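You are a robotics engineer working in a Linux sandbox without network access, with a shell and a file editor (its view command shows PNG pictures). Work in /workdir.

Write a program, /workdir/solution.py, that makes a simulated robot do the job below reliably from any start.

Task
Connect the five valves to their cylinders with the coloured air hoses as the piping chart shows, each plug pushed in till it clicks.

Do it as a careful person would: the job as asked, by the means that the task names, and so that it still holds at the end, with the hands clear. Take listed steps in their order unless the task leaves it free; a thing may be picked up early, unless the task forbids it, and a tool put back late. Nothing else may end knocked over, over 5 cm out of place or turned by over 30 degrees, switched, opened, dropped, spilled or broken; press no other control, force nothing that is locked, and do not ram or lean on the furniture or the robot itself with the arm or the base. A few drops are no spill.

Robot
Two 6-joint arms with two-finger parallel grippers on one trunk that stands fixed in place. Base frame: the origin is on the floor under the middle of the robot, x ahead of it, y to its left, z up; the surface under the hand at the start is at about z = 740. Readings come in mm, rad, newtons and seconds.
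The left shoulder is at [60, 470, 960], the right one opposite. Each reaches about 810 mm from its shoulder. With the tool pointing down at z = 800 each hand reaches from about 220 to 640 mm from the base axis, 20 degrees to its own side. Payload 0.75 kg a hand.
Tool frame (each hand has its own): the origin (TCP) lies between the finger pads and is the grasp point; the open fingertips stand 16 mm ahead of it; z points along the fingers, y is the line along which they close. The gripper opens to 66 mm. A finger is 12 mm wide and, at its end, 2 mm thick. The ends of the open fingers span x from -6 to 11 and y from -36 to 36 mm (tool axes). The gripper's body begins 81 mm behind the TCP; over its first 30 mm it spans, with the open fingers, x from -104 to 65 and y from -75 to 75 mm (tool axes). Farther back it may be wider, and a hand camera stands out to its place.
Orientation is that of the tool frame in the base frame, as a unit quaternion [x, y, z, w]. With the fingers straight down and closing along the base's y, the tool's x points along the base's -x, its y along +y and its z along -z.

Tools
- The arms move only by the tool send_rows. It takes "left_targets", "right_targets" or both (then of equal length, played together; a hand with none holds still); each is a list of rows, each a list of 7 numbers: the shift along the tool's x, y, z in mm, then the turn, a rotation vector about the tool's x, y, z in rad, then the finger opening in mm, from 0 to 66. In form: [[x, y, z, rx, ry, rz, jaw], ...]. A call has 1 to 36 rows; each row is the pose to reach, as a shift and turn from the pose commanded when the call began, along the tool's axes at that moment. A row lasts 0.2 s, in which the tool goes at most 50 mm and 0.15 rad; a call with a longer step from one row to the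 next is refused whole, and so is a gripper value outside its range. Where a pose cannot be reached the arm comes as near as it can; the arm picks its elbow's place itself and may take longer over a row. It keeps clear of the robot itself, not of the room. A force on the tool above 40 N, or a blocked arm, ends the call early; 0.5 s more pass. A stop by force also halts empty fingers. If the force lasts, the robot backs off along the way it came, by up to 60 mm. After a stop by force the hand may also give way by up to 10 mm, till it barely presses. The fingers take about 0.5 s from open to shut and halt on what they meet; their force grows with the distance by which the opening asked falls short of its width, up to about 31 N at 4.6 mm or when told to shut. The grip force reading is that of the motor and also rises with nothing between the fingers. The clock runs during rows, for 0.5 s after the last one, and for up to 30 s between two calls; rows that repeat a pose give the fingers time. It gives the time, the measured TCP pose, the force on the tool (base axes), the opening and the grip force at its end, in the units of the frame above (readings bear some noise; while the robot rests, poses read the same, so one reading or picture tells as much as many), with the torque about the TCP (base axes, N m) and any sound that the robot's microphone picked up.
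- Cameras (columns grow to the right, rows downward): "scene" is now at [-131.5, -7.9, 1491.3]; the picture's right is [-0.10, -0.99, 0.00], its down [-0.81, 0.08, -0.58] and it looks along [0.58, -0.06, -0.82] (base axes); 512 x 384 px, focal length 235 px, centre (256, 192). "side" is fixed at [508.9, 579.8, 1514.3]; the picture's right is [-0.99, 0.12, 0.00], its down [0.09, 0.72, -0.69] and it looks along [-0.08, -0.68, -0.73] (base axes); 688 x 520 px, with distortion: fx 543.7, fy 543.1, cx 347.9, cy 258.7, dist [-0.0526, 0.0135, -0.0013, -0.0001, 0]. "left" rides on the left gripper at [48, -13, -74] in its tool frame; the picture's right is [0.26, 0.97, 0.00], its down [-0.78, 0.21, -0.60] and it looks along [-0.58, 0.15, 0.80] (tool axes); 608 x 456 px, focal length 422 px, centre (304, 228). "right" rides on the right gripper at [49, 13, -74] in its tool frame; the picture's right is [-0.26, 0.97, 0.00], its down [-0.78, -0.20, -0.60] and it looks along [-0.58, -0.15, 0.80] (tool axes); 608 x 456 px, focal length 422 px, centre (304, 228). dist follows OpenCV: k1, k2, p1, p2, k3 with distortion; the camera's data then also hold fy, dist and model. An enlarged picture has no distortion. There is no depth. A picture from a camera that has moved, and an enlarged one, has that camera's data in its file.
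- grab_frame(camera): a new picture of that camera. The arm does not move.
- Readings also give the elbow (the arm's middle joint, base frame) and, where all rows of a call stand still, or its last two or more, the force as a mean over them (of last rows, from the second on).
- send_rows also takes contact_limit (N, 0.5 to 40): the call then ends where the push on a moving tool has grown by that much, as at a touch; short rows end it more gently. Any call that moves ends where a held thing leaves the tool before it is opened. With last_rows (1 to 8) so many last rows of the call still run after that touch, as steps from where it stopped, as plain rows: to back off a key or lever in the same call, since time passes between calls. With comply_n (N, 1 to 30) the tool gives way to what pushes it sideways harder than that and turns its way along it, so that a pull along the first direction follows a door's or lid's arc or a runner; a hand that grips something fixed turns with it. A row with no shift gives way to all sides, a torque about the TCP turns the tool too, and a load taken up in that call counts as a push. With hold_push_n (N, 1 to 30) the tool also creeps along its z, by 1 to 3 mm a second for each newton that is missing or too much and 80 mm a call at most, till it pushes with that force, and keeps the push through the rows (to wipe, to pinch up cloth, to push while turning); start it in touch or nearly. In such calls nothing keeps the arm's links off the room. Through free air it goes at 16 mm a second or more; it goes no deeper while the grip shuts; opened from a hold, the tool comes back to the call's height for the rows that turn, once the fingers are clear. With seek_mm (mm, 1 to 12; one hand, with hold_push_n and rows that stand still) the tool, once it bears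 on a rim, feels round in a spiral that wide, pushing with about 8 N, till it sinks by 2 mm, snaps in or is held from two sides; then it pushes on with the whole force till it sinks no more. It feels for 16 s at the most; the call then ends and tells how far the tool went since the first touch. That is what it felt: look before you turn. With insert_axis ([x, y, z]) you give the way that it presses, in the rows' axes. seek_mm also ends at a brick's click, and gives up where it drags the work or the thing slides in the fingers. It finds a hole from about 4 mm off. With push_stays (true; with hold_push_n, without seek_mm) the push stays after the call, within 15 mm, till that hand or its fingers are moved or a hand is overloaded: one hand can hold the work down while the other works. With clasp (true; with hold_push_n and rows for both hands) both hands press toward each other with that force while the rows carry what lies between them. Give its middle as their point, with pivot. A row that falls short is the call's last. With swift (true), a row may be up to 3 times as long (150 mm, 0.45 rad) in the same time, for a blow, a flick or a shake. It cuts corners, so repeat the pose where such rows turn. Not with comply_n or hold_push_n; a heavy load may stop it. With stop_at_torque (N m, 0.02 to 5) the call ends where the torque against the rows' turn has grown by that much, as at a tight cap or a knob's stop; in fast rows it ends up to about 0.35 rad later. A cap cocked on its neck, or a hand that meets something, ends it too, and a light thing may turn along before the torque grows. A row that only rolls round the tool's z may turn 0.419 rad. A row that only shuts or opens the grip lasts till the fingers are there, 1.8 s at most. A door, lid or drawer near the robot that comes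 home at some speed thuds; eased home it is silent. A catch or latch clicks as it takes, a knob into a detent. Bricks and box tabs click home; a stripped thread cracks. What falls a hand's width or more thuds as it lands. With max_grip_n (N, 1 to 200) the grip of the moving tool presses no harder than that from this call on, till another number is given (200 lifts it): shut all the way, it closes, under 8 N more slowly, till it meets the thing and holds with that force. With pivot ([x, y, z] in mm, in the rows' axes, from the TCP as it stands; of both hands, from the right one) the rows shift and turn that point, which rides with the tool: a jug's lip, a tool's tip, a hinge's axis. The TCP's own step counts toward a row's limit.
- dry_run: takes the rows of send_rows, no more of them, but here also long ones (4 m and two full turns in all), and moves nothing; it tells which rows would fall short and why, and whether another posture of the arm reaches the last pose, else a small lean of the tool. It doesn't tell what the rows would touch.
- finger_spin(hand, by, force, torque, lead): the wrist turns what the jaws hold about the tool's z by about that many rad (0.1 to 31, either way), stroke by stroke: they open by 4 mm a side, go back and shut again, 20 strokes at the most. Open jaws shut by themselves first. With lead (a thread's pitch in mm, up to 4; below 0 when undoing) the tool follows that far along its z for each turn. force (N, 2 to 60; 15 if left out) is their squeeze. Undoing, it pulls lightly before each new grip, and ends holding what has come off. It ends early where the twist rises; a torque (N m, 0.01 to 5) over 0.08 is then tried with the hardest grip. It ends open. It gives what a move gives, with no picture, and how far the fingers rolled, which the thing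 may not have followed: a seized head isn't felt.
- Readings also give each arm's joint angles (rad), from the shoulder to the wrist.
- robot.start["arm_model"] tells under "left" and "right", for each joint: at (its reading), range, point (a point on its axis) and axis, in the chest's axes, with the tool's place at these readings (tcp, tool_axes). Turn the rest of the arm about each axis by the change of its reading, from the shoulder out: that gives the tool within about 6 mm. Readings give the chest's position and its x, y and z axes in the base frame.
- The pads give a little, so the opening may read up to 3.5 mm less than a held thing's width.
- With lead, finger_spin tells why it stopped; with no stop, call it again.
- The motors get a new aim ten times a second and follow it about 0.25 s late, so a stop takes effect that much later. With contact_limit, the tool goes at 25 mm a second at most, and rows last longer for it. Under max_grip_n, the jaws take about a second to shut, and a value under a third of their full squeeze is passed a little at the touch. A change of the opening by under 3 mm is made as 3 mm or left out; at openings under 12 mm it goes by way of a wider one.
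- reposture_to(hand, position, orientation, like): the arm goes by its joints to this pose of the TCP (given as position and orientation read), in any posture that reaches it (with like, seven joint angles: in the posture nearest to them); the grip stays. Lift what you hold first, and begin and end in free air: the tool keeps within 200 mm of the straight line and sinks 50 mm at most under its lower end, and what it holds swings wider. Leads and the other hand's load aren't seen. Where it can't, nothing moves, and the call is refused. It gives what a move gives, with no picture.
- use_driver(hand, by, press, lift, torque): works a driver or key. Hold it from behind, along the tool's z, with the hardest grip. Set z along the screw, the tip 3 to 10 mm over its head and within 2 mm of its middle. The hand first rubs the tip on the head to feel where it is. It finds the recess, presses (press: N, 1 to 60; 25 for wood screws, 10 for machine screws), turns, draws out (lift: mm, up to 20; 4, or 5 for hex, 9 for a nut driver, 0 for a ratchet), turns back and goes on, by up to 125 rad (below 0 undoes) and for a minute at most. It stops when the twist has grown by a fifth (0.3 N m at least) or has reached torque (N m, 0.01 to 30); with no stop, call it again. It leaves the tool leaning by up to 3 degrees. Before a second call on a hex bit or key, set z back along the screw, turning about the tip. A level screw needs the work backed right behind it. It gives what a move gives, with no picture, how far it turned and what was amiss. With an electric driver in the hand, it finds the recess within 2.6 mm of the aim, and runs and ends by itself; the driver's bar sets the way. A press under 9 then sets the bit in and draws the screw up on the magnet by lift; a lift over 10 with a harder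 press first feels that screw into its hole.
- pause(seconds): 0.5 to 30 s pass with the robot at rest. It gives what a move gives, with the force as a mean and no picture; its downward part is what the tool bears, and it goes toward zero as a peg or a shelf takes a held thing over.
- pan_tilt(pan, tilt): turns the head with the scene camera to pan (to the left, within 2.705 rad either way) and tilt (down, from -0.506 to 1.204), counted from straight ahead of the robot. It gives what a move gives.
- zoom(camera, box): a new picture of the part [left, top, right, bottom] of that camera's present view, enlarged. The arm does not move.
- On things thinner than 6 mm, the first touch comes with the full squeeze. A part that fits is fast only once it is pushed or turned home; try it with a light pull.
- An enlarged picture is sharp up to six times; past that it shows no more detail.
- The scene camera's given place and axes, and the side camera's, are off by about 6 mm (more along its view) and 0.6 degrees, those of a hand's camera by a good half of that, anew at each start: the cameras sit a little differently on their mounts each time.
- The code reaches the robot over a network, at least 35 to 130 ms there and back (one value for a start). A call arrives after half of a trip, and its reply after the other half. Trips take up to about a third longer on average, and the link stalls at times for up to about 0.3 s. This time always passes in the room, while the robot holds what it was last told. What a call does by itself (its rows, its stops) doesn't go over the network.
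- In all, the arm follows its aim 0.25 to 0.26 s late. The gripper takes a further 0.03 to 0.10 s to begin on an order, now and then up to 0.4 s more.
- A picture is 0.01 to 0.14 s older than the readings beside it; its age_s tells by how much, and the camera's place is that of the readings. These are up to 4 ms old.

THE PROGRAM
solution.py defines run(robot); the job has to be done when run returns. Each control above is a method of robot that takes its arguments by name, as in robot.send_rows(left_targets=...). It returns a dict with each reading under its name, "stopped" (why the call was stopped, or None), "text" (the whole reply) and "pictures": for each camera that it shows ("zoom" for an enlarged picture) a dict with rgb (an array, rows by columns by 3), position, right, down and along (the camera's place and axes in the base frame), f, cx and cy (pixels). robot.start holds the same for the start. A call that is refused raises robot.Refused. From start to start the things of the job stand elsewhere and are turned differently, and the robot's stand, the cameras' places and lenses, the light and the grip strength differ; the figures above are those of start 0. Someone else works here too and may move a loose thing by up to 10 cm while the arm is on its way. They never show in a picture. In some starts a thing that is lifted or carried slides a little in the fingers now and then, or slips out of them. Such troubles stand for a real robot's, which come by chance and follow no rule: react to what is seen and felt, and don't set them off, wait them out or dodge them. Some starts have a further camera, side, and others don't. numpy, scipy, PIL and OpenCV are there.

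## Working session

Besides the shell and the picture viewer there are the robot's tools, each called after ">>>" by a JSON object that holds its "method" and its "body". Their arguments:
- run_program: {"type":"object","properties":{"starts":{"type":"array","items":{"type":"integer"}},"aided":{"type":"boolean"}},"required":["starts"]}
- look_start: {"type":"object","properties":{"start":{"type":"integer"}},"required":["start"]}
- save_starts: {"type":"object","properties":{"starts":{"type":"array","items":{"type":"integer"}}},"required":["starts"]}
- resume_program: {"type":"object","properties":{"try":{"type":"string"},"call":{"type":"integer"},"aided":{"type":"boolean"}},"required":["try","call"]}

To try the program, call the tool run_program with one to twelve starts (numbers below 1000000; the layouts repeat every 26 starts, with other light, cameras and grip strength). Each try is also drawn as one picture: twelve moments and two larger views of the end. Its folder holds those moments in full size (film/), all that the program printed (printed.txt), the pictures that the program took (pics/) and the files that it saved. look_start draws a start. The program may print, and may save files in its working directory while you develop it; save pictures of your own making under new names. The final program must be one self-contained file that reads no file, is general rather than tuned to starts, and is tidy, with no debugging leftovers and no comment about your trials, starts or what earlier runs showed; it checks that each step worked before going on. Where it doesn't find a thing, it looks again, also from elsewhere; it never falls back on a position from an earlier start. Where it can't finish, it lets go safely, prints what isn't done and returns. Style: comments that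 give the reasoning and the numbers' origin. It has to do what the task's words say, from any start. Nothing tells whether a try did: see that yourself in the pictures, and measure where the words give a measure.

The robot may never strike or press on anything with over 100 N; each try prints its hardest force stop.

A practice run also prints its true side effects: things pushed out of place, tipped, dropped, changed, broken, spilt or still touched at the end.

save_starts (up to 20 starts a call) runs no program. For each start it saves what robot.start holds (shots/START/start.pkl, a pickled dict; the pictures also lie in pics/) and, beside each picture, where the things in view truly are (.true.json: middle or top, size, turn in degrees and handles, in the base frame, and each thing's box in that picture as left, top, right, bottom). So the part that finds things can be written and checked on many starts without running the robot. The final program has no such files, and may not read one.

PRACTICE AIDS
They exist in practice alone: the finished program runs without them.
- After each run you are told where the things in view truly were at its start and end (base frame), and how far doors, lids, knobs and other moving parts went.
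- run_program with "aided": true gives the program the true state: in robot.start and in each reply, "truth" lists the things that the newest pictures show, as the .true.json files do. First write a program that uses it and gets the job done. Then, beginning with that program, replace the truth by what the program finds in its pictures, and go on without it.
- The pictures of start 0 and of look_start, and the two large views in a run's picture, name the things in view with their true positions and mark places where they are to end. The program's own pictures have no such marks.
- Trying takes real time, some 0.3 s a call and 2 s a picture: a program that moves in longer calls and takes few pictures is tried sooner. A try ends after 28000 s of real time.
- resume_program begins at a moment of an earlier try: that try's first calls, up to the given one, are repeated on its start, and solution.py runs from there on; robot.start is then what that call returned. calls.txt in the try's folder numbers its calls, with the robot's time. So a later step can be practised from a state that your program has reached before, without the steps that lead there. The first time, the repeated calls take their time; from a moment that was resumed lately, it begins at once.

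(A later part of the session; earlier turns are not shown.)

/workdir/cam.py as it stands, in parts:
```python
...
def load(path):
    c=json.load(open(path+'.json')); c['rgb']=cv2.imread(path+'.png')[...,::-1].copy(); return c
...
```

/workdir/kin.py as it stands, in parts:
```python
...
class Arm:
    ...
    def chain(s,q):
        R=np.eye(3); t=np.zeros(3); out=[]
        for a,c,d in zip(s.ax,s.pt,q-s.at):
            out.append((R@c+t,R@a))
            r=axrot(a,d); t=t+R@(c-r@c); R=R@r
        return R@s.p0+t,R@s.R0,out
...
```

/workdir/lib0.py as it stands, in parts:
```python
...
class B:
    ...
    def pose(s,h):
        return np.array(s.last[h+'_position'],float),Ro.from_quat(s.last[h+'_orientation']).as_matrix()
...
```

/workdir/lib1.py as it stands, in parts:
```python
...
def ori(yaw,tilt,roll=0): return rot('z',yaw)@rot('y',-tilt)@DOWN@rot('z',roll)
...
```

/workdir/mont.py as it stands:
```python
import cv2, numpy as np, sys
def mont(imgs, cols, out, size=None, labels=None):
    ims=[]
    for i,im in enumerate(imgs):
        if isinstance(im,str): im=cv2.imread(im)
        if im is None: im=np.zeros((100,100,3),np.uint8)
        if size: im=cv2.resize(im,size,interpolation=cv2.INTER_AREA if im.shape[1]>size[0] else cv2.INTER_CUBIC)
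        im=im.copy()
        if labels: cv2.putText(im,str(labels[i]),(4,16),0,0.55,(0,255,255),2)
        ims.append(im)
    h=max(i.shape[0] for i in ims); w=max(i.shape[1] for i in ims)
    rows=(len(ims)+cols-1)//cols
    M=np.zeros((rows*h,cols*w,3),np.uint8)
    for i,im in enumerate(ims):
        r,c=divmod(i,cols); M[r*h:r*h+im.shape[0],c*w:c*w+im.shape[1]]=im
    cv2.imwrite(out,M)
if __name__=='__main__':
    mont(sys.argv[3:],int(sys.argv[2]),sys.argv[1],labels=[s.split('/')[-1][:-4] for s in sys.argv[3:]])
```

>>> {"method": "run_program", "body": {"starts": [0,1,3,5,6,8,12,14,16,23], "aided": true}}

```text
start 0: the program ran to its end; ended at 40 s after 40 calls; force stops 0; side effects: none; picture: runs/015_start0/film.png
truly, at the start (base frame, mm): red air hose middle [429.0, -146.0, 745.0]; red hose plug middle [398.0, 78.0, 748.0], turned -173.0 degrees; red hose plug middle [460.0, -370.0, 748.0], turned -173.0 degrees; blue air hose middle [310.0, 13.0, 745.0]; blue hose plug middle [325.0, 239.0, 748.0], turned -5.0 degrees; blue hose plug middle [298.0, -213.0, 748.0], turned 176.0 degrees; yellow air hose middle [503.0, -91.0, 745.0]; yellow hose plug middle [508.0, 136.0, 748.0], turned 179.0 degrees; yellow hose plug middle [498.0, -317.0, 748.0], turned 178.0 degrees; black air hose middle [366.0, -151.0, 745.0]; black hose plug middle [327.0, 72.0, 748.0], turned -173.0 degrees; black hose plug middle [408.0, -373.0, 748.0], turned -171.0 degrees; green air hose middle [472.0, -29.0, 745.0]; green hose plug middle [460.0, 197.0, 748.0], turned -178.0 degrees; green hose plug middle [482.0, -255.0, 748.0], turned -178.0 degrees
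truly, at the end (base frame, mm): red air hose middle [429.0, -146.0, 745.0]; red hose plug middle [398.0, 78.0, 748.0], turned -173.0 degrees; red hose plug middle [460.0, -370.0, 748.0], turned -173.0 degrees; blue air hose middle [310.0, 13.0, 745.0]; blue hose plug middle [325.0, 239.0, 748.0], turned -5.0 degrees; blue hose plug middle [298.0, -213.0, 748.0], turned 176.0 degrees; yellow air hose middle [503.0, -91.0, 745.0]; yellow hose plug middle [508.0, 136.0, 748.0], turned 179.0 degrees; yellow hose plug middle [498.0, -317.0, 748.0], turned 178.0 degrees; black air hose middle [366.0, -151.0, 745.0]; black hose plug middle [327.0, 72.0, 748.0], turned -173.0 degrees; black hose plug middle [408.0, -373.0, 748.0], turned -171.0 degrees; green air hose middle [472.0, -29.0, 745.0]; green hose plug middle [460.0, 197.0, 748.0], turned -178.0 degrees; green hose plug middle [482.0, -255.0, 748.0], turned -178.0 degrees; red tape gun middle [459.0, 427.0, 769.0], turned 5.0 degrees
[]

start 1: the program ran to its end; ended at 46 s after 45 calls; force stops 0; side effects: none; picture: runs/015_start1/film.png
truly, at the start (base frame, mm): red air hose middle [456.0, 38.0, 745.0]; red hose plug middle [477.0, 263.0, 747.0], turned 174.0 degrees; red hose plug middle [456.0, -189.0, 747.0], turned 4.0 degrees; blue air hose middle [302.0, 13.0, 745.0]; blue hose plug middle [289.0, 239.0, 748.0], turned 3.0 degrees; blue hose plug middle [314.0, -213.0, 748.0], turned -177.0 degrees; yellow air hose middle [487.0, -125.0, 745.0]; yellow hose plug middle [478.0, 101.0, 748.0], turned -178.0 degrees; yellow hose plug middle [497.0, -352.0, 748.0], turned -178.0 degrees; black air hose middle [325.0, -86.0, 745.0]; black hose plug middle [320.0, 140.0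, 748.0], turned -179.0 degrees; black hose plug middle [330.0, -313.0, 748.0], turned -179.0 degrees; green air hose middle [406.0, -149.0, 745.0]; green hose plug middle [366.0, 74.0, 748.0], turned -172.0 degrees; green hose plug middle [454.0, -371.0, 748.0], turned -166.0 degrees
truly, at the end (base frame, mm): red air hose middle [456.0, 38.0, 745.0]; red hose plug middle [477.0, 263.0, 747.0], turned 174.0 degrees; red hose plug middle [456.0, -189.0, 747.0], turned 4.0 degrees; blue air hose middle [302.0, 13.0, 745.0]; blue hose plug middle [289.0, 239.0, 748.0], turned 3.0 degrees; blue hose plug middle [314.0, -213.0, 748.0], turned -177.0 degrees; yellow air hose middle [487.0, -125.0, 745.0]; yellow hose plug middle [478.0, 101.0, 748.0], turned -178.0 degrees; yellow hose plug middle [497.0, -352.0, 748.0], turned -178.0 degrees; black air hose middle [325.0, -86.0, 745.0]; black hose plug middle [320.0, 140.0, 748.0], turned -179.0 degrees; black hose plug middle [330.0, -313.0, 748.0], turned -179.0 degrees; green air hose middle [406.0, -149.0, 745.0]; green hose plug middle [366.0, 74.0, 748.0], turned -172.0 degrees; green hose plug middle [454.0, -371.0, 748.0], turned -166.0 degrees; red tape gun middle [459.0, 427.0, 769.0], turned 5.0 degrees
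[]

start 3: the program ran to its end; ended at 44 s after 45 calls; force stops 0; side effects: none; picture: runs/015_start3/film.png
truly, at the start (base frame, mm): red air hose middle [419.0, -26.0, 745.0]; red hose plug middle [423.0, 201.0, 748.0], turned 177.0 degrees; red hose plug middle [415.0, -252.0, 748.0], turned -57.0 degrees; blue air hose middle [322.0, -205.0, 745.0]; blue hose plug middle [304.0, 21.0, 748.0], turned 5.0 degrees; blue hose plug middle [341.0, -431.0, 748.0], turned -176.0 degrees; yellow air hose middle [493.0, 5.0, 745.0]; yellow hose plug middle [507.0, 231.0, 748.0], turned 174.0 degrees; yellow hose plug middle [481.0, -222.0, 748.0], turned 176.0 degrees; black air hose middle [394.0, -125.0, 746.0]; black hose plug middle [343.0, 95.0, 747.0], turned -166.0 degrees; black hose plug middle [449.0, -345.0, 748.0], turned 7.0 degrees; green air hose middle [464.0, -158.0, 750.0]; green hose plug middle [544.0, 45.0, 793.0], turned 29.0 degrees; green hose plug middle [400.0, -374.0, 747.0], turned 167.0 degrees
truly, at the end (base frame, mm): red air hose middle [419.0, -26.0, 745.0]; red hose plug middle [423.0, 201.0, 748.0], turned 177.0 degrees; red hose plug middle [415.0, -252.0, 748.0], turned -57.0 degrees; blue air hose middle [322.0, -205.0, 745.0]; blue hose plug middle [304.0, 21.0, 748.0], turned 5.0 degrees; blue hose plug middle [341.0, -431.0, 748.0], turned -176.0 degrees; yellow air hose middle [493.0, 5.0, 745.0]; yellow hose plug middle [507.0, 231.0, 748.0], turned 174.0 degrees; yellow hose plug middle [481.0, -222.0, 748.0], turned 176.0 degrees; black air hose middle [394.0, -125.0, 746.0]; black hose plug middle [343.0, 95.0, 747.0], turned -166.0 degrees; black hose plug middle [449.0, -345.0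, 748.0], turned 7.0 degrees; green air hose middle [464.0, -158.0, 750.0]; green hose plug middle [544.0, 45.0, 793.0], turned 29.0 degrees; green hose plug middle [400.0, -374.0, 747.0], turned 167.0 degrees; red tape gun middle [459.0, 377.0, 769.0], turned 5.0 degrees
[]

start 5: the program ran to its end; ended at 44 s after 45 calls; force stops 0; side effects: none; picture: runs/015_start5/film.png
truly, at the start (base frame, mm): red air hose middle [425.0, -186.0, 745.0]; red hose plug middle [427.0, 41.0, 748.0], turned 2.0 degrees; red hose plug middle [423.0, -412.0, 748.0], turned 179.0 degrees; blue air hose middle [341.0, -33.0, 745.0]; blue hose plug middle [352.0, 192.0, 747.0], turned 180.0 degrees; blue hose plug middle [285.0, -246.0, 748.0], turned -38.0 degrees; yellow air hose middle [462.0, -147.0, 745.0]; yellow hose plug middle [465.0, 80.0, 748.0], turned 179.0 degrees; yellow hose plug middle [459.0, -373.0, 748.0], turned 179.0 degrees; black air hose middle [345.0, -194.0, 747.0]; black hose plug middle [504.0, -59.0, 747.0], turned 115.0 degrees; black hose plug middle [284.0, -400.0, 747.0], turned -1.0 degrees; green air hose middle [409.0, -91.0, 745.0]; green hose plug middle [419.0, 135.0, 748.0], turned 177.0 degrees; green hose plug middle [400.0, -318.0, 748.0], turned 176.0 degrees
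truly, at the end (base frame, mm): red air hose middle [425.0, -186.0, 745.0]; red hose plug middle [427.0, 41.0, 748.0], turned 2.0 degrees; red hose plug middle [423.0, -412.0, 748.0], turned 179.0 degrees; blue air hose middle [341.0, -33.0, 745.0]; blue hose plug middle [352.0, 192.0, 747.0], turned 180.0 degrees; blue hose plug middle [285.0, -246.0, 748.0], turned -38.0 degrees; yellow air hose middle [462.0, -147.0, 745.0]; yellow hose plug middle [465.0, 80.0, 748.0], turned 179.0 degrees; yellow hose plug middle [459.0, -373.0, 748.0], turned 179.0 degrees; black air hose middle [345.0, -194.0, 747.0]; black hose plug middle [504.0, -59.0, 747.0], turned 115.0 degrees; black hose plug middle [284.0, -400.0, 747.0], turned -1.0 degrees; green air hose middle [409.0, -91.0, 745.0]; green hose plug middle [419.0, 135.0, 748.0], turned 177.0 degrees; green hose plug middle [400.0, -318.0, 748.0], turned 176.0 degrees; red tape gun middle [459.0, 377.0, 769.0], turned 5.0 degrees
[]

start 6: the program ran to its end; ended at 44 s after 45 calls; force stops 0; side effects: none; picture: runs/015_start6/film.png
truly, at the start (base frame, mm): red air hose middle [492.0, -10.0, 748.0]; red hose plug middle [453.0, 213.0, 747.0], turned 12.0 degrees; red hose plug middle [524.0, -232.0, 748.0], turned -162.0 degrees; blue air hose middle [300.0, -53.0, 745.0]; blue hose plug middle [318.0, 173.0, 748.0], turned -4.0 degrees; blue hose plug middle [283.0, -279.0, 748.0], turned 175.0 degrees; yellow air hose middle [436.0, -11.0, 746.0]; yellow hose plug middle [503.0, 202.0, 748.0], turned -36.0 degrees; yellow hose plug middle [424.0, -235.0, 747.0], turned -174.0 degrees; black air hose middle [333.0, -183.0, 745.0]; black hose plug middle [326.0, 43.0,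 748.0], turned -179.0 degrees; black hose plug middle [340.0, -409.0, 748.0], turned -179.0 degrees; green air hose middle [503.0, -140.0, 745.0]; green hose plug middle [520.0, 83.0, 747.0], turned -10.0 degrees; green hose plug middle [482.0, -365.0, 747.0], turned 174.0 degrees
truly, at the end (base frame, mm): red air hose middle [492.0, -10.0, 748.0]; red hose plug middle [453.0, 213.0, 747.0], turned 12.0 degrees; red hose plug middle [524.0, -232.0, 748.0], turned -162.0 degrees; blue air hose middle [300.0, -53.0, 745.0]; blue hose plug middle [318.0, 173.0, 748.0], turned -4.0 degrees; blue hose plug middle [283.0, -279.0, 748.0], turned 175.0 degrees; yellow air hose middle [436.0, -11.0, 746.0]; yellow hose plug middle [503.0, 202.0, 748.0], turned -36.0 degrees; yellow hose plug middle [424.0, -235.0, 747.0], turned -174.0 degrees; black air hose middle [333.0, -183.0, 745.0]; black hose plug middle [326.0, 43.0, 748.0], turned -179.0 degrees; black hose plug middle [340.0, -409.0, 748.0], turned -179.0 degrees; green air hose middle [503.0, -140.0, 745.0]; green hose plug middle [520.0, 83.0, 747.0], turned -10.0 degrees; green hose plug middle [482.0, -365.0, 747.0], turned 174.0 degrees; red tape gun middle [459.0, 377.0, 769.0], turned 5.0 degrees
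[]

start 8: the program crashed; ended at 17 s after 21 calls; force stops 0; side effects: none; picture: runs/015_start8/film.png
truly, at the start (base frame, mm): red air hose middle [419.0, -170.0, 745.0]; red hose plug middle [373.0, 52.0, 748.0], turned -169.0 degrees; red hose plug middle [465.0, -392.0, 748.0], turned -169.0 degrees; blue air hose middle [255.0, -90.0, 745.0]; blue hose plug middle [256.0, 137.0, 748.0], turned 0.0 degrees; blue hose plug middle [254.0, -316.0, 748.0], turned 179.0 degrees; yellow air hose middle [464.0, -43.0, 745.0]; yellow hose plug middle [465.0, 184.0, 748.0], turned 179.0 degrees; yellow hose plug middle [463.0, -269.0, 748.0], turned 179.0 degrees; black air hose middle [346.0, -178.0, 747.0]; black hose plug middle [280.0, 39.0, 747.0], turned 15.0 degrees; black hose plug middle [408.0, -396.0, 747.0], turned -164.0 degrees; green air hose middle [356.0, -94.0, 745.0]; green hose plug middle [324.0, 127.0, 748.0], turned -161.0 degrees; green hose plug middle [317.0, -312.0, 748.0], turned -20.0 degrees; red tape gun middle [408.0, 427.0, 769.0], turned 5.0 degrees
truly, at the end (base frame, mm): red air hose middle [419.0, -170.0, 745.0]; red hose plug middle [373.0, 52.0, 748.0], turned -169.0 degrees; red hose plug middle [465.0, -392.0, 748.0], turned -169.0 degrees; blue air hose middle [255.0, -90.0, 745.0]; blue hose plug middle [256.0, 137.0, 748.0], turned 0.0 degrees; blue hose plug middle [254.0, -316.0, 748.0], turned 179.0 degrees; yellow air hose middle [464.0, -43.0, 745.0]; yellow hose plug middle [465.0, 184.0, 748.0], turned 179.0 degrees; yellow hose plug middle [463.0, -269.0, 748.0], turned 179.0 degrees; black air hose middle [346.0, -178.0, 747.0]; black hose plug middle [280.0, 39.0, 747.0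], turned 15.0 degrees; black hose plug middle [408.0, -396.0, 747.0], turned -164.0 degrees; green air hose middle [356.0, -94.0, 745.0]; green hose plug middle [324.0, 127.0, 748.0], turned -161.0 degrees; green hose plug middle [317.0, -312.0, 748.0], turned -20.0 degrees; red tape gun middle [408.0, 427.0, 769.0], turned 5.0 degrees
[]
Traceback (most recent call last):
  File "solution.py", line 117, in run
    b.tag='hover '+t['name'].split()[0];b.repost(p+[0,0,50]-d*25,O);b.look();b.line(p,jaw=36);b.look();b.line(p+[0,0,70]);n+=1
                                        ~~~~~~~~^^^^^^^^^^^^^^^^^^^
  File "solution.py", line 75, in repost
    return s.note(s.r.reposture_to(hand=s.h,position=list(map(float,p)),orientation=Ro.from_matrix(R).as_quat().tolist()))
                  ~~~~~~~~~~~~~~~~^^^^^^^^^^^^^^^^^^^^^^^^^^^^^^^^^^^^^^^^^^^^^^^^^^^^^^^^^^^^^^^^^^^^^^^^^^^^^^^^^^^^^^^
Refused: it found no way there; nothing moved

start 12: the program ran to its end; ended at 50 s after 50 calls; force stops 0; side effects: none; picture: runs/015_start12/film.png
truly, at the start (base frame, mm): red air hose middle [339.0, -38.0, 745.0]; red hose plug middle [300.0, 185.0, 748.0], turned -172.0 degrees; red hose plug middle [377.0, -262.0, 748.0], turned -172.0 degrees; blue air hose middle [246.0, -41.0, 745.0]; blue hose plug middle [230.0, 185.0, 748.0], turned 4.0 degrees; blue hose plug middle [262.0, -267.0, 748.0], turned -176.0 degrees; yellow air hose middle [389.0, -184.0, 745.0]; yellow hose plug middle [405.0, 42.0, 748.0], turned 176.0 degrees; yellow hose plug middle [374.0, -410.0, 748.0], turned 176.0 degrees; black air hose middle [338.0, -220.0, 745.0]; black hose plug middle [341.0, 6.0, 748.0], turned -4.0 degrees; black hose plug middle [332.0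, -446.0, 747.0], turned 179.0 degrees; green air hose middle [457.0, 36.0, 745.0]; green hose plug middle [475.0, 261.0, 748.0], turned 175.0 degrees; green hose plug middle [437.0, -190.0, 748.0], turned 175.0 degrees
truly, at the end (base frame, mm): red air hose middle [339.0, -38.0, 745.0]; red hose plug middle [300.0, 185.0, 748.0], turned -172.0 degrees; red hose plug middle [377.0, -262.0, 748.0], turned -172.0 degrees; blue air hose middle [246.0, -41.0, 745.0]; blue hose plug middle [230.0, 185.0, 748.0], turned 4.0 degrees; blue hose plug middle [262.0, -267.0, 748.0], turned -176.0 degrees; yellow air hose middle [389.0, -184.0, 745.0]; yellow hose plug middle [405.0, 42.0, 748.0], turned 176.0 degrees; yellow hose plug middle [374.0, -410.0, 748.0], turned 176.0 degrees; black air hose middle [338.0, -220.0, 745.0]; black hose plug middle [341.0, 6.0, 748.0], turned -4.0 degrees; black hose plug middle [332.0, -446.0, 747.0], turned 179.0 degrees; green air hose middle [457.0, 36.0, 745.0]; green hose plug middle [475.0, 261.0, 748.0], turned 175.0 degrees; green hose plug middle [437.0, -190.0, 748.0], turned 175.0 degrees; red tape gun middle [409.0, 377.0, 769.0], turned 5.0 degrees
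[]

start 14: the program crashed; ended at 12 s after 16 calls; force stops 0; side effects: none; picture: runs/015_start14/film.png
truly, at the start (base frame, mm): red air hose middle [414.0, -60.0, 747.0]; red hose plug middle [413.0, 167.0, 747.0], turned 2.0 degrees; red hose plug middle [394.0, -284.0, 754.0], turned 164.0 degrees; blue air hose middle [322.0, 0.0, 745.0]; blue hose plug middle [331.0, 226.0, 748.0], turned -2.0 degrees; blue hose plug middle [312.0, -226.0, 748.0], turned 177.0 degrees; yellow air hose middle [507.0, -32.0, 745.0]; yellow hose plug middle [515.0, 195.0, 748.0], turned 178.0 degrees; yellow hose plug middle [498.0, -258.0, 748.0], turned -1.0 degrees; black air hose middle [462.0, -162.0, 748.0]; black hose plug middle [529.0, 51.0, 747.0], turned -8.0 degrees; black hose plug middle [344.0, -353.0, 749.0], turned 145.0 degrees; green air hose middle [403.0, -155.0, 745.0]; green hose plug middle [363.0, 67.0, 748.0], turned -174.0 degrees; green hose plug middle [452.0, -376.0, 748.0], turned -170.0 degrees
truly, at the end (base frame, mm): red air hose middle [414.0, -60.0, 747.0]; red hose plug middle [413.0, 167.0, 747.0], turned 2.0 degrees; red hose plug middle [394.0, -284.0, 754.0], turned 164.0 degrees; blue air hose middle [322.0, 0.0, 745.0]; blue hose plug middle [331.0, 226.0, 748.0], turned -2.0 degrees; blue hose plug middle [312.0, -226.0, 748.0], turned 177.0 degrees; yellow air hose middle [507.0, -32.0, 745.0]; yellow hose plug middle [515.0, 195.0, 748.0], turned 178.0 degrees; yellow hose plug middle [498.0, -258.0, 748.0], turned -1.0 degrees; black air hose middle [462.0, -162.0, 748.0]; black hose plug middle [529.0, 51.0, 747.0], turned -8.0 degrees; black hose plug middle [344.0, -353.0, 749.0], turned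 145.0 degrees; green air hose middle [403.0, -155.0, 745.0]; green hose plug middle [363.0, 67.0, 748.0], turned -174.0 degrees; green hose plug middle [452.0, -376.0, 748.0], turned -170.0 degrees; red tape gun middle [459.0, 427.0, 769.0], turned 5.0 degrees
[]
Traceback (most recent call last):
  File "solution.py", line 117, in run
    b.tag='hover '+t['name'].split()[0];b.repost(p+[0,0,50]-d*25,O);b.look();b.line(p,jaw=36);b.look();b.line(p+[0,0,70]);n+=1
                                        ~~~~~~~~^^^^^^^^^^^^^^^^^^^
  File "solution.py", line 75, in repost
    return s.note(s.r.reposture_to(hand=s.h,position=list(map(float,p)),orientation=Ro.from_matrix(R).as_quat().tolist()))
                  ~~~~~~~~~~~~~~~~^^^^^^^^^^^^^^^^^^^^^^^^^^^^^^^^^^^^^^^^^^^^^^^^^^^^^^^^^^^^^^^^^^^^^^^^^^^^^^^^^^^^^^^
Refused: it found no way there; nothing moved

start 16: the program ran to its end; ended at 43 s after 45 calls; force stops 0; side effects: none; picture: runs/015_start16/film.png
truly, at the start (base frame, mm): red air hose middle [454.0, -60.0, 745.0]; red hose plug middle [457.0, 166.0, 748.0], turned 179.0 degrees; red hose plug middle [452.0, -287.0, 748.0], turned 179.0 degrees; blue air hose middle [248.0, -163.0, 745.0]; blue hose plug middle [234.0, 63.0, 748.0], turned 4.0 degrees; blue hose plug middle [262.0, -389.0, 748.0], turned -177.0 degrees; yellow air hose middle [422.0, -141.0, 745.0]; yellow hose plug middle [401.0, 85.0, 748.0], turned -175.0 degrees; yellow hose plug middle [443.0, -366.0, 748.0], turned -175.0 degrees; black air hose middle [296.0, -94.0, 745.0]; black hose plug middle [290.0, 132.0, 748.0], turned -179.0 degrees; black hose plug middle [300.0, -321.0, 748.0], turned -179.0 degrees; green air hose middle [335.0, -150.0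, 745.0]; green hose plug middle [328.0, 76.0, 748.0], turned -179.0 degrees; green hose plug middle [342.0, -377.0, 748.0], turned -179.0 degrees; red tape gun middle [409.0, 377.0, 769.0], turned 5.0 degrees
truly, at the end (base frame, mm): red air hose middle [454.0, -60.0, 745.0]; red hose plug middle [457.0, 166.0, 748.0], turned 179.0 degrees; red hose plug middle [452.0, -287.0, 748.0], turned 179.0 degrees; blue air hose middle [248.0, -163.0, 745.0]; blue hose plug middle [234.0, 63.0, 748.0], turned 4.0 degrees; blue hose plug middle [262.0, -389.0, 748.0], turned -177.0 degrees; yellow air hose middle [422.0, -141.0, 745.0]; yellow hose plug middle [401.0, 85.0, 748.0], turned -175.0 degrees; yellow hose plug middle [443.0, -366.0, 748.0], turned -175.0 degrees; black air hose middle [296.0, -94.0, 745.0]; black hose plug middle [290.0, 132.0, 748.0], turned -179.0 degrees; black hose plug middle [300.0, -321.0, 748.0], turned -179.0 degrees; green air hose middle [335.0, -150.0, 745.0]; green hose plug middle [328.0, 76.0, 748.0], turned -179.0 degrees; green hose plug middle [342.0, -377.0, 748.0], turned -179.0 degrees; red tape gun middle [409.0, 377.0, 769.0], turned 5.0 degrees
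[]

start 23: the program ran to its end; ended at 44 s after 45 calls; force stops 0; side effects: none; picture: runs/015_start23/film.png
truly, at the start (base frame, mm): red air hose middle [450.0, 67.0, 745.0]; red hose plug middle [488.0, 290.0, 748.0], turned 171.0 degrees; red hose plug middle [422.0, -158.0, 748.0], turned 177.0 degrees; blue air hose middle [311.0, -10.0, 745.0]; blue hose plug middle [299.0, 216.0, 748.0], turned 3.0 degrees; blue hose plug middle [323.0, -236.0, 748.0], turned -177.0 degrees; yellow air hose middle [470.0, -83.0, 746.0]; yellow hose plug middle [531.0, 130.0, 747.0], turned 154.0 degrees; yellow hose plug middle [477.0, -306.0, 747.0], turned 12.0 degrees; black air hose middle [379.0, -137.0, 745.0]; black hose plug middle [338.0, 86.0, 748.0], turned -170.0 degrees; black hose plug middle [420.0, -360.0, 748.0], turned -170.0 degrees; green air hose middle [462.0, 30.0, 746.0]; green hose plug middle [417.0, 252.0, 747.0], turned 6.0 degrees; green hose plug middle [503.0, -192.0, 747.0], turned -171.0 degrees; piping chart middle [798.0, -119.0, 940.0], turned -92.0 degrees
truly, at the end (base frame, mm): red air hose middle [450.0, 67.0, 745.0]; red hose plug middle [488.0, 290.0, 748.0], turned 171.0 degrees; red hose plug middle [422.0, -158.0, 748.0], turned 177.0 degrees; blue air hose middle [311.0, -10.0, 745.0]; blue hose plug middle [299.0, 216.0, 748.0], turned 3.0 degrees; blue hose plug middle [323.0, -236.0, 748.0], turned -177.0 degrees; yellow air hose middle [470.0, -83.0, 746.0]; yellow hose plug middle [531.0, 130.0, 747.0], turned 154.0 degrees; yellow hose plug middle [477.0, -306.0, 747.0], turned 12.0 degrees; black air hose middle [379.0, -137.0, 745.0]; black hose plug middle [338.0, 86.0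, 748.0], turned -170.0 degrees; black hose plug middle [420.0, -360.0, 748.0], turned -170.0 degrees; green air hose middle [462.0, 30.0, 746.0]; green hose plug middle [417.0, 252.0, 747.0], turned 6.0 degrees; green hose plug middle [503.0, -192.0, 747.0], turned -171.0 degrees; red tape gun middle [459.0, 427.0, 769.0], turned 5.0 degrees
[]
```

```bash
cd /workdir
python3 - <<'E'
import glob
from mont import mont
f=[]
for n in(3,6,12): f+=sorted(glob.glob(f'runs/015_start{n}/pics/*zoom.png'))
mont(f,3,'v/a.png',size=(608,456));import cv2;print(cv2.imread(f[0]).shape)
E
```

```text
(384, 512, 3)
```

View /workdir/v/a.png

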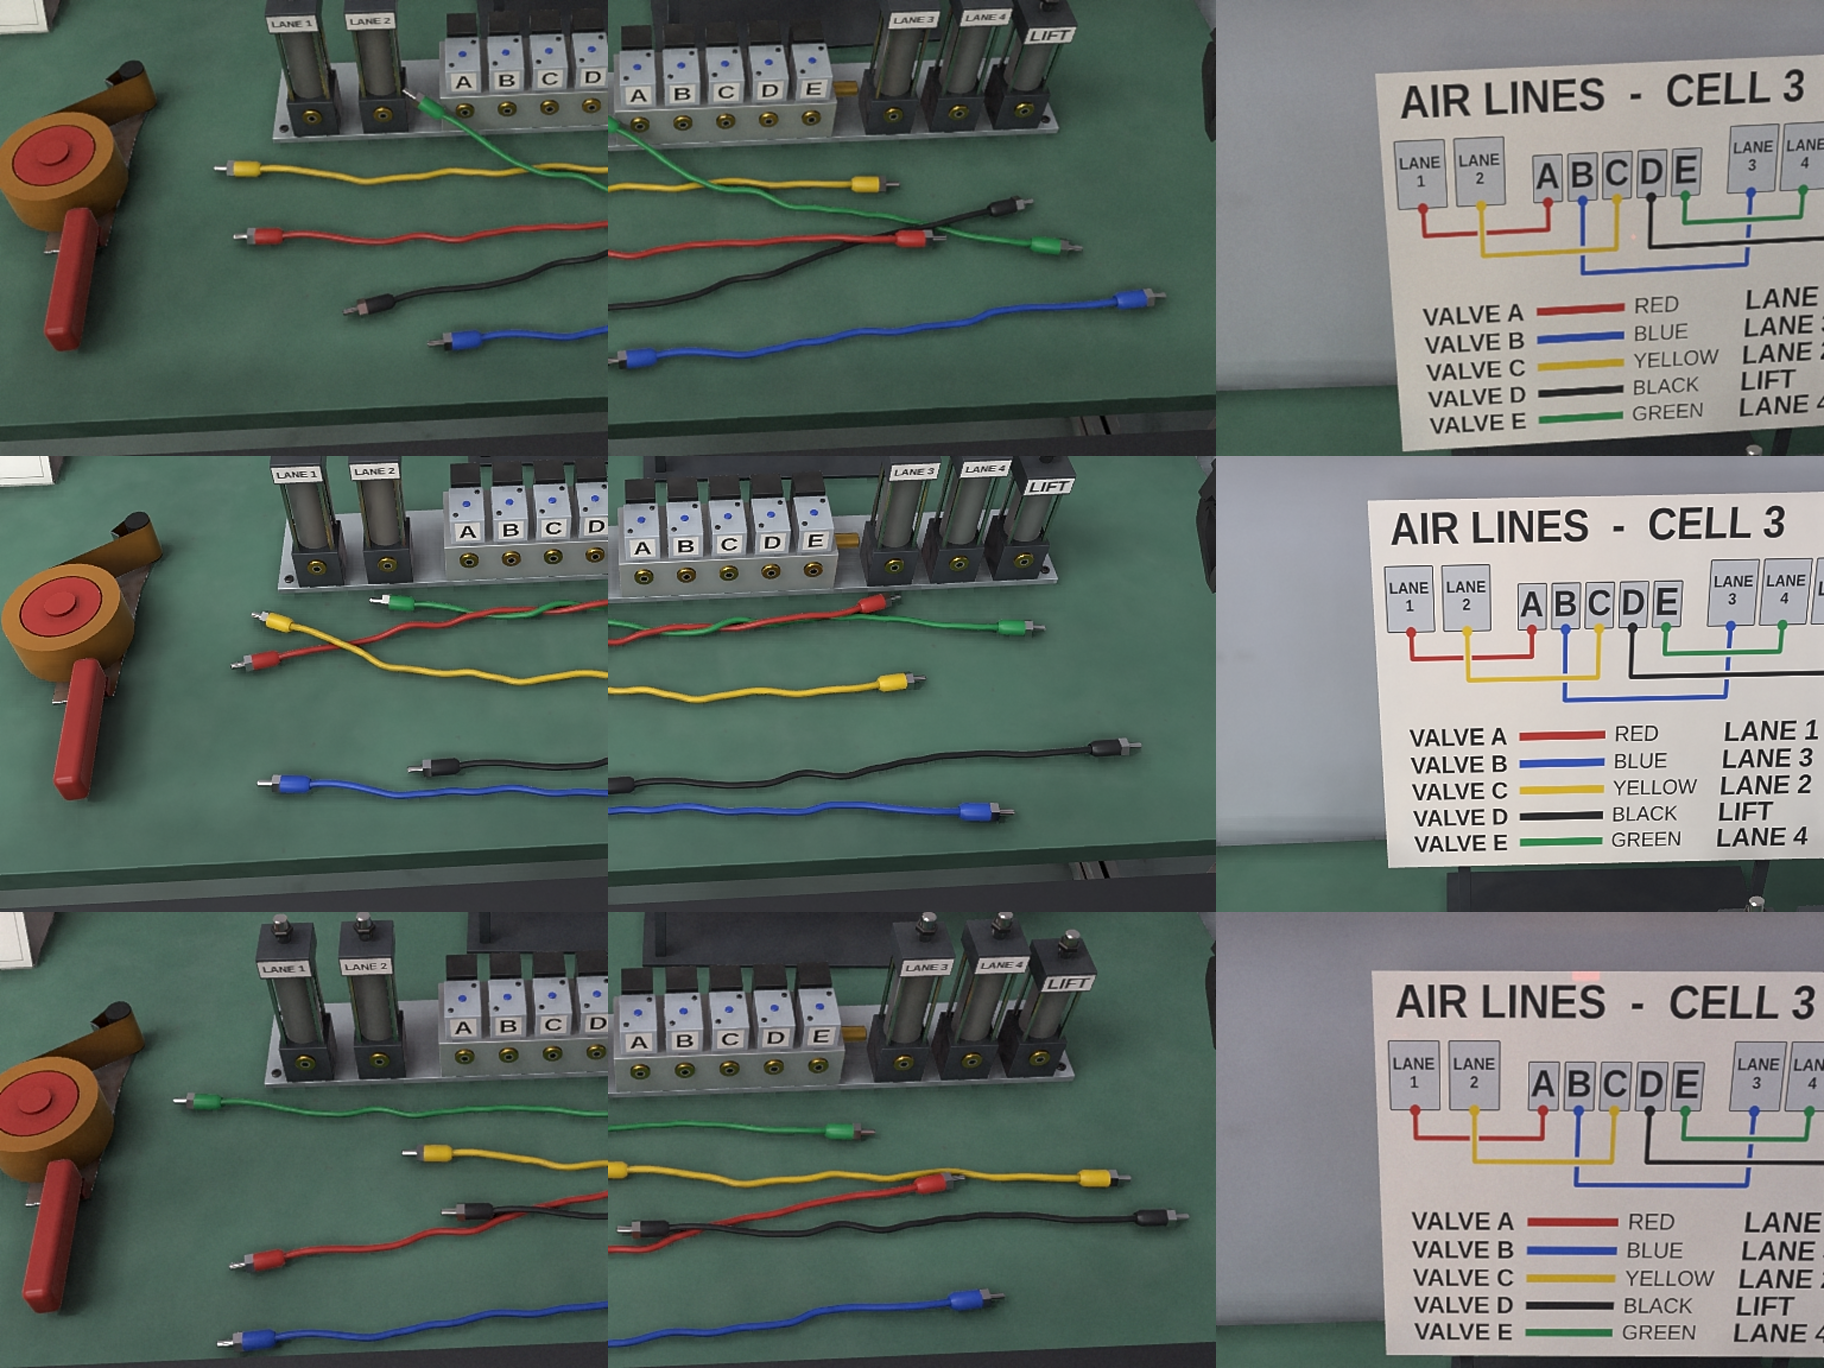

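```bash
cd /workdir && cat > t2.py <<'E'
from kin import *
import pickle,glob
np.set_printoptions(precision=1,suppress=True,linewidth=200)
for d in sorted(glob.glob('runs/015_start*/log.pkl')):
    L=pickle.load(open(d,'rb'));s=L[0]['start']
    for h in('left','right'):
        A=Arm(s,h);M=[l for l in L if l['kind']=='move' and l['h']==h];lag=[[[],[]] for _ in range(6)];tau=[[[],[]] for _ in range(6)]
        for a,b in zip(M,M[1:]):
            p,_,ch=A.chain(b['q']);J=np.array([np.r_[np.cross(x,(p-c)/1000),x] for c,x in ch]).T;t=-J.T@np.r_[b['F'],b['M']]
            for j in range(6):
                dq=b['q'][j]-a['q'][j]
                if abs(dq)>.05: lag[j][int(dq>0)].append(1e3*(b['qc'][j]-b['q'][j]));tau[j][int(dq>0)].append(t[j])
        f=lambda v:'%5.0f'%np.median(v) if v else '    .'
        g=lambda v:'%5.1f'%np.median(v) if v else '    .'
        print(d[9:16].ljust(8),h[0],'|'.join(f(x[0])+f(x[1]) for x in lag),'  tau','|'.join(g(x[0])+g(x[1]) for x in tau[:3]))
L=pickle.load(open('runs/015_start3/log.pkl','rb'))
for l in L:
    if l['kind']=='move' and l['h']=='left': print(l['tag'][:9].ljust(9),l['q']*10,1e3*(l['qc']-l['q']),l['F'],l['p']-l['cmd'][0])
E
python3 t2.py
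```

```text
start0/  l    -3    2|  -22   -5|  -14    2|   -5    2|   -3    6|   -2    7   tau  -0.2  0.5|  0.1 -0.2| -2.1  2.2
start0/  r    -2    3|  -30   -2|  -14    3|   -8    2|   -6    4|   -0    6   tau  -0.1  1.0| -0.6 -0.3| -2.2  1.8
start1/  l    -1    1|  -26   -3|  -17    0|  -10    3|   -5    3|   -4    2   tau  -0.2  1.0| -0.7 -0.7| -2.7  2.5
start1/  r    -3    1|  -21   -5|  -13    1|   -8    3|   -5    3|   -5    1   tau  -0.1  0.8| -0.4 -0.0| -2.0  2.0
start12  l    -6    1|  -27   -4|  -16    1|   -7    4|   -3    6|   -8    4   tau  -0.2  1.0| -0.9 -0.2| -2.6  2.1
start12  r    -0    2|  -27   -5|  -16    2|  -15    1|   -2    5|   -2    7   tau   0.3  0.7| -0.7  0.3| -2.3  1.2
start16  l    -5    2|  -21   -3|  -16   -1|   -9    5|   -2    5|   -5    5   tau  -0.1  1.1| -0.1 -0.4| -2.5  2.6
start16  r    -1    3|  -20   -3|  -14    1|   -8    3|   -2    5|   -3    5   tau  -0.3  0.9| -0.6  0.4| -2.4  1.5
start23  l    -4    2|  -25   -4|  -17    1|   -3    4|   -6    8|   -7    3   tau  -0.0  0.6| -1.1 -0.1| -2.3  1.2
start23  r    -5    1|  -23   -5|  -14    3|   -8    4|   -3    8|   -5    2   tau  -0.3  1.0| -0.8 -0.5| -2.6  2.0
start3/  l    -2   -0|  -22   -4|  -15    1|   -6    1|   -5    3|    0    3   tau   0.2  1.1| -0.4 -0.4| -2.4  2.0
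start3/  r    -4    2|  -21   -3|  -17    3|   -8    5|   -6    3|   -6    4   tau  -0.1  0.8| -0.7 -0.4| -2.6  1.5
start5/  l    -1    1|  -22   -4|  -15   -2|   -6   -0|   -3    4|    2    0   tau  -0.2  0.8| -0.5  0.0| -2.3  1.6
start5/  r    -2    2|  -21   -5|  -15    0|   -5    1|   -3    8|   -2    4   tau  -0.1  0.6| -0.7 -0.1| -2.2  1.3
start6/  l    -2    1|  -24   -6|  -14   -1|   -5    0|   -3    7|   -1    1   tau  -0.3  1.2| -0.3 -0.4| -2.4  2.0
start6/  r    -3    3|  -23   -2|  -13   -1|   -4    2|   -3    4|   -4    3   tau  -0.3  0.7| -0.7 -0.1| -2.1  1.3
          [ 1.4 -3.6 21.6  0.  11.9 -0.3] [ -2.3 -15.9   1.8   3.   -9.   -8.4] [ 5.2 -1.1  1.8] [-0.8 -0.2 -4.2]
cal       [11.1  2.4 19.3 -6.3  8.5 15. ] [ -0.4  -3.2 -16.1  -2.8  -4.3  -0.9] [-2.3  6.5  0.8] [-2.6  5.7 -6.1]
cal       [11.8  6.5 13.5 -6.2 13.1 19.1] [  1.   -2.8 -18.6  -2.1   7.1   4.2] [-2.7  9.1  0.6] [-1.8  4.1 -6.7]
cal       [ 7.2 -0.  23.  -1.3  5.4  3. ] [ -1.8 -22.2   1.3  -2.4  -5.6  -0.5] [ 4.5 -6.  -2.5] [-2.2  0.8 -7.4]
cal       [10.8  5.2 18.1 -9.5  7.3 17.9] [-0.7 -7.3 -9.1 -9.1 -1.8  1.2] [-3.1  5.8  2.2] [-3.1  4.5 -6.6]
hover red [ 9.  10.   7.7 -4.2 19.  24.3] [ -3.   -4.9 -14.    1.1   5.7   2.8] [-9.9 12.3 -0.3] [-2.3  1.1 -5.9]
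hover red [ 8.6 10.   9.7 -4.1 17.2 24.8] [  2.1 -28.2   4.    0.8  -3.    5.9] [ 6.  -6.6 -1.3] [ -1.7   3.7 -11.8]
hover red [ 8.6  9.2  9.3 -4.2 18.5 24.3] [  2.1 -43.   -3.1  -5.1   1.    0.2] [ 2.  -1.9 -5.3] [ -3.4   3.6 -21.7]
hover red [ 1.4 -3.6 21.6  0.1 11.9 -0.4] [ -0.3 -15.9   0.8   1.   -6.    0.6] [ 7.3 -0.2  1.5] [-0.4  0.3 -4.4]
```

```bash
cd /workdir && python3 - <<'E'
import glob,pickle,cv2
from mont import mont
ims=[];lab=[];seen={}
for d in sorted(glob.glob('runs/015_start*/log.pkl')):
    for l in pickle.load(open(d,'rb')):
        if l['kind']=='pic' and l['tag'].startswith('hover') and l['gap']<40:
            k=l['tag'];seen[k]=seen.get(k,0)+1
            if seen[k]<=(4 if 'black' in k else 3 if 'green' in k or 'red' in k else 1): ims.append(l['pic']['rgb'][::-1,::-1,::-1]);lab.append(d[9:16]+k[5:]+l['h'][0])
print(seen);mont(ims[:12],4,'v/a.png',size=(456,342),labels=lab)
E
```

```text
{'hover blue': 16, 'hover black': 15, 'hover red': 5, 'hover yellow': 4, 'hover green': 8}
```

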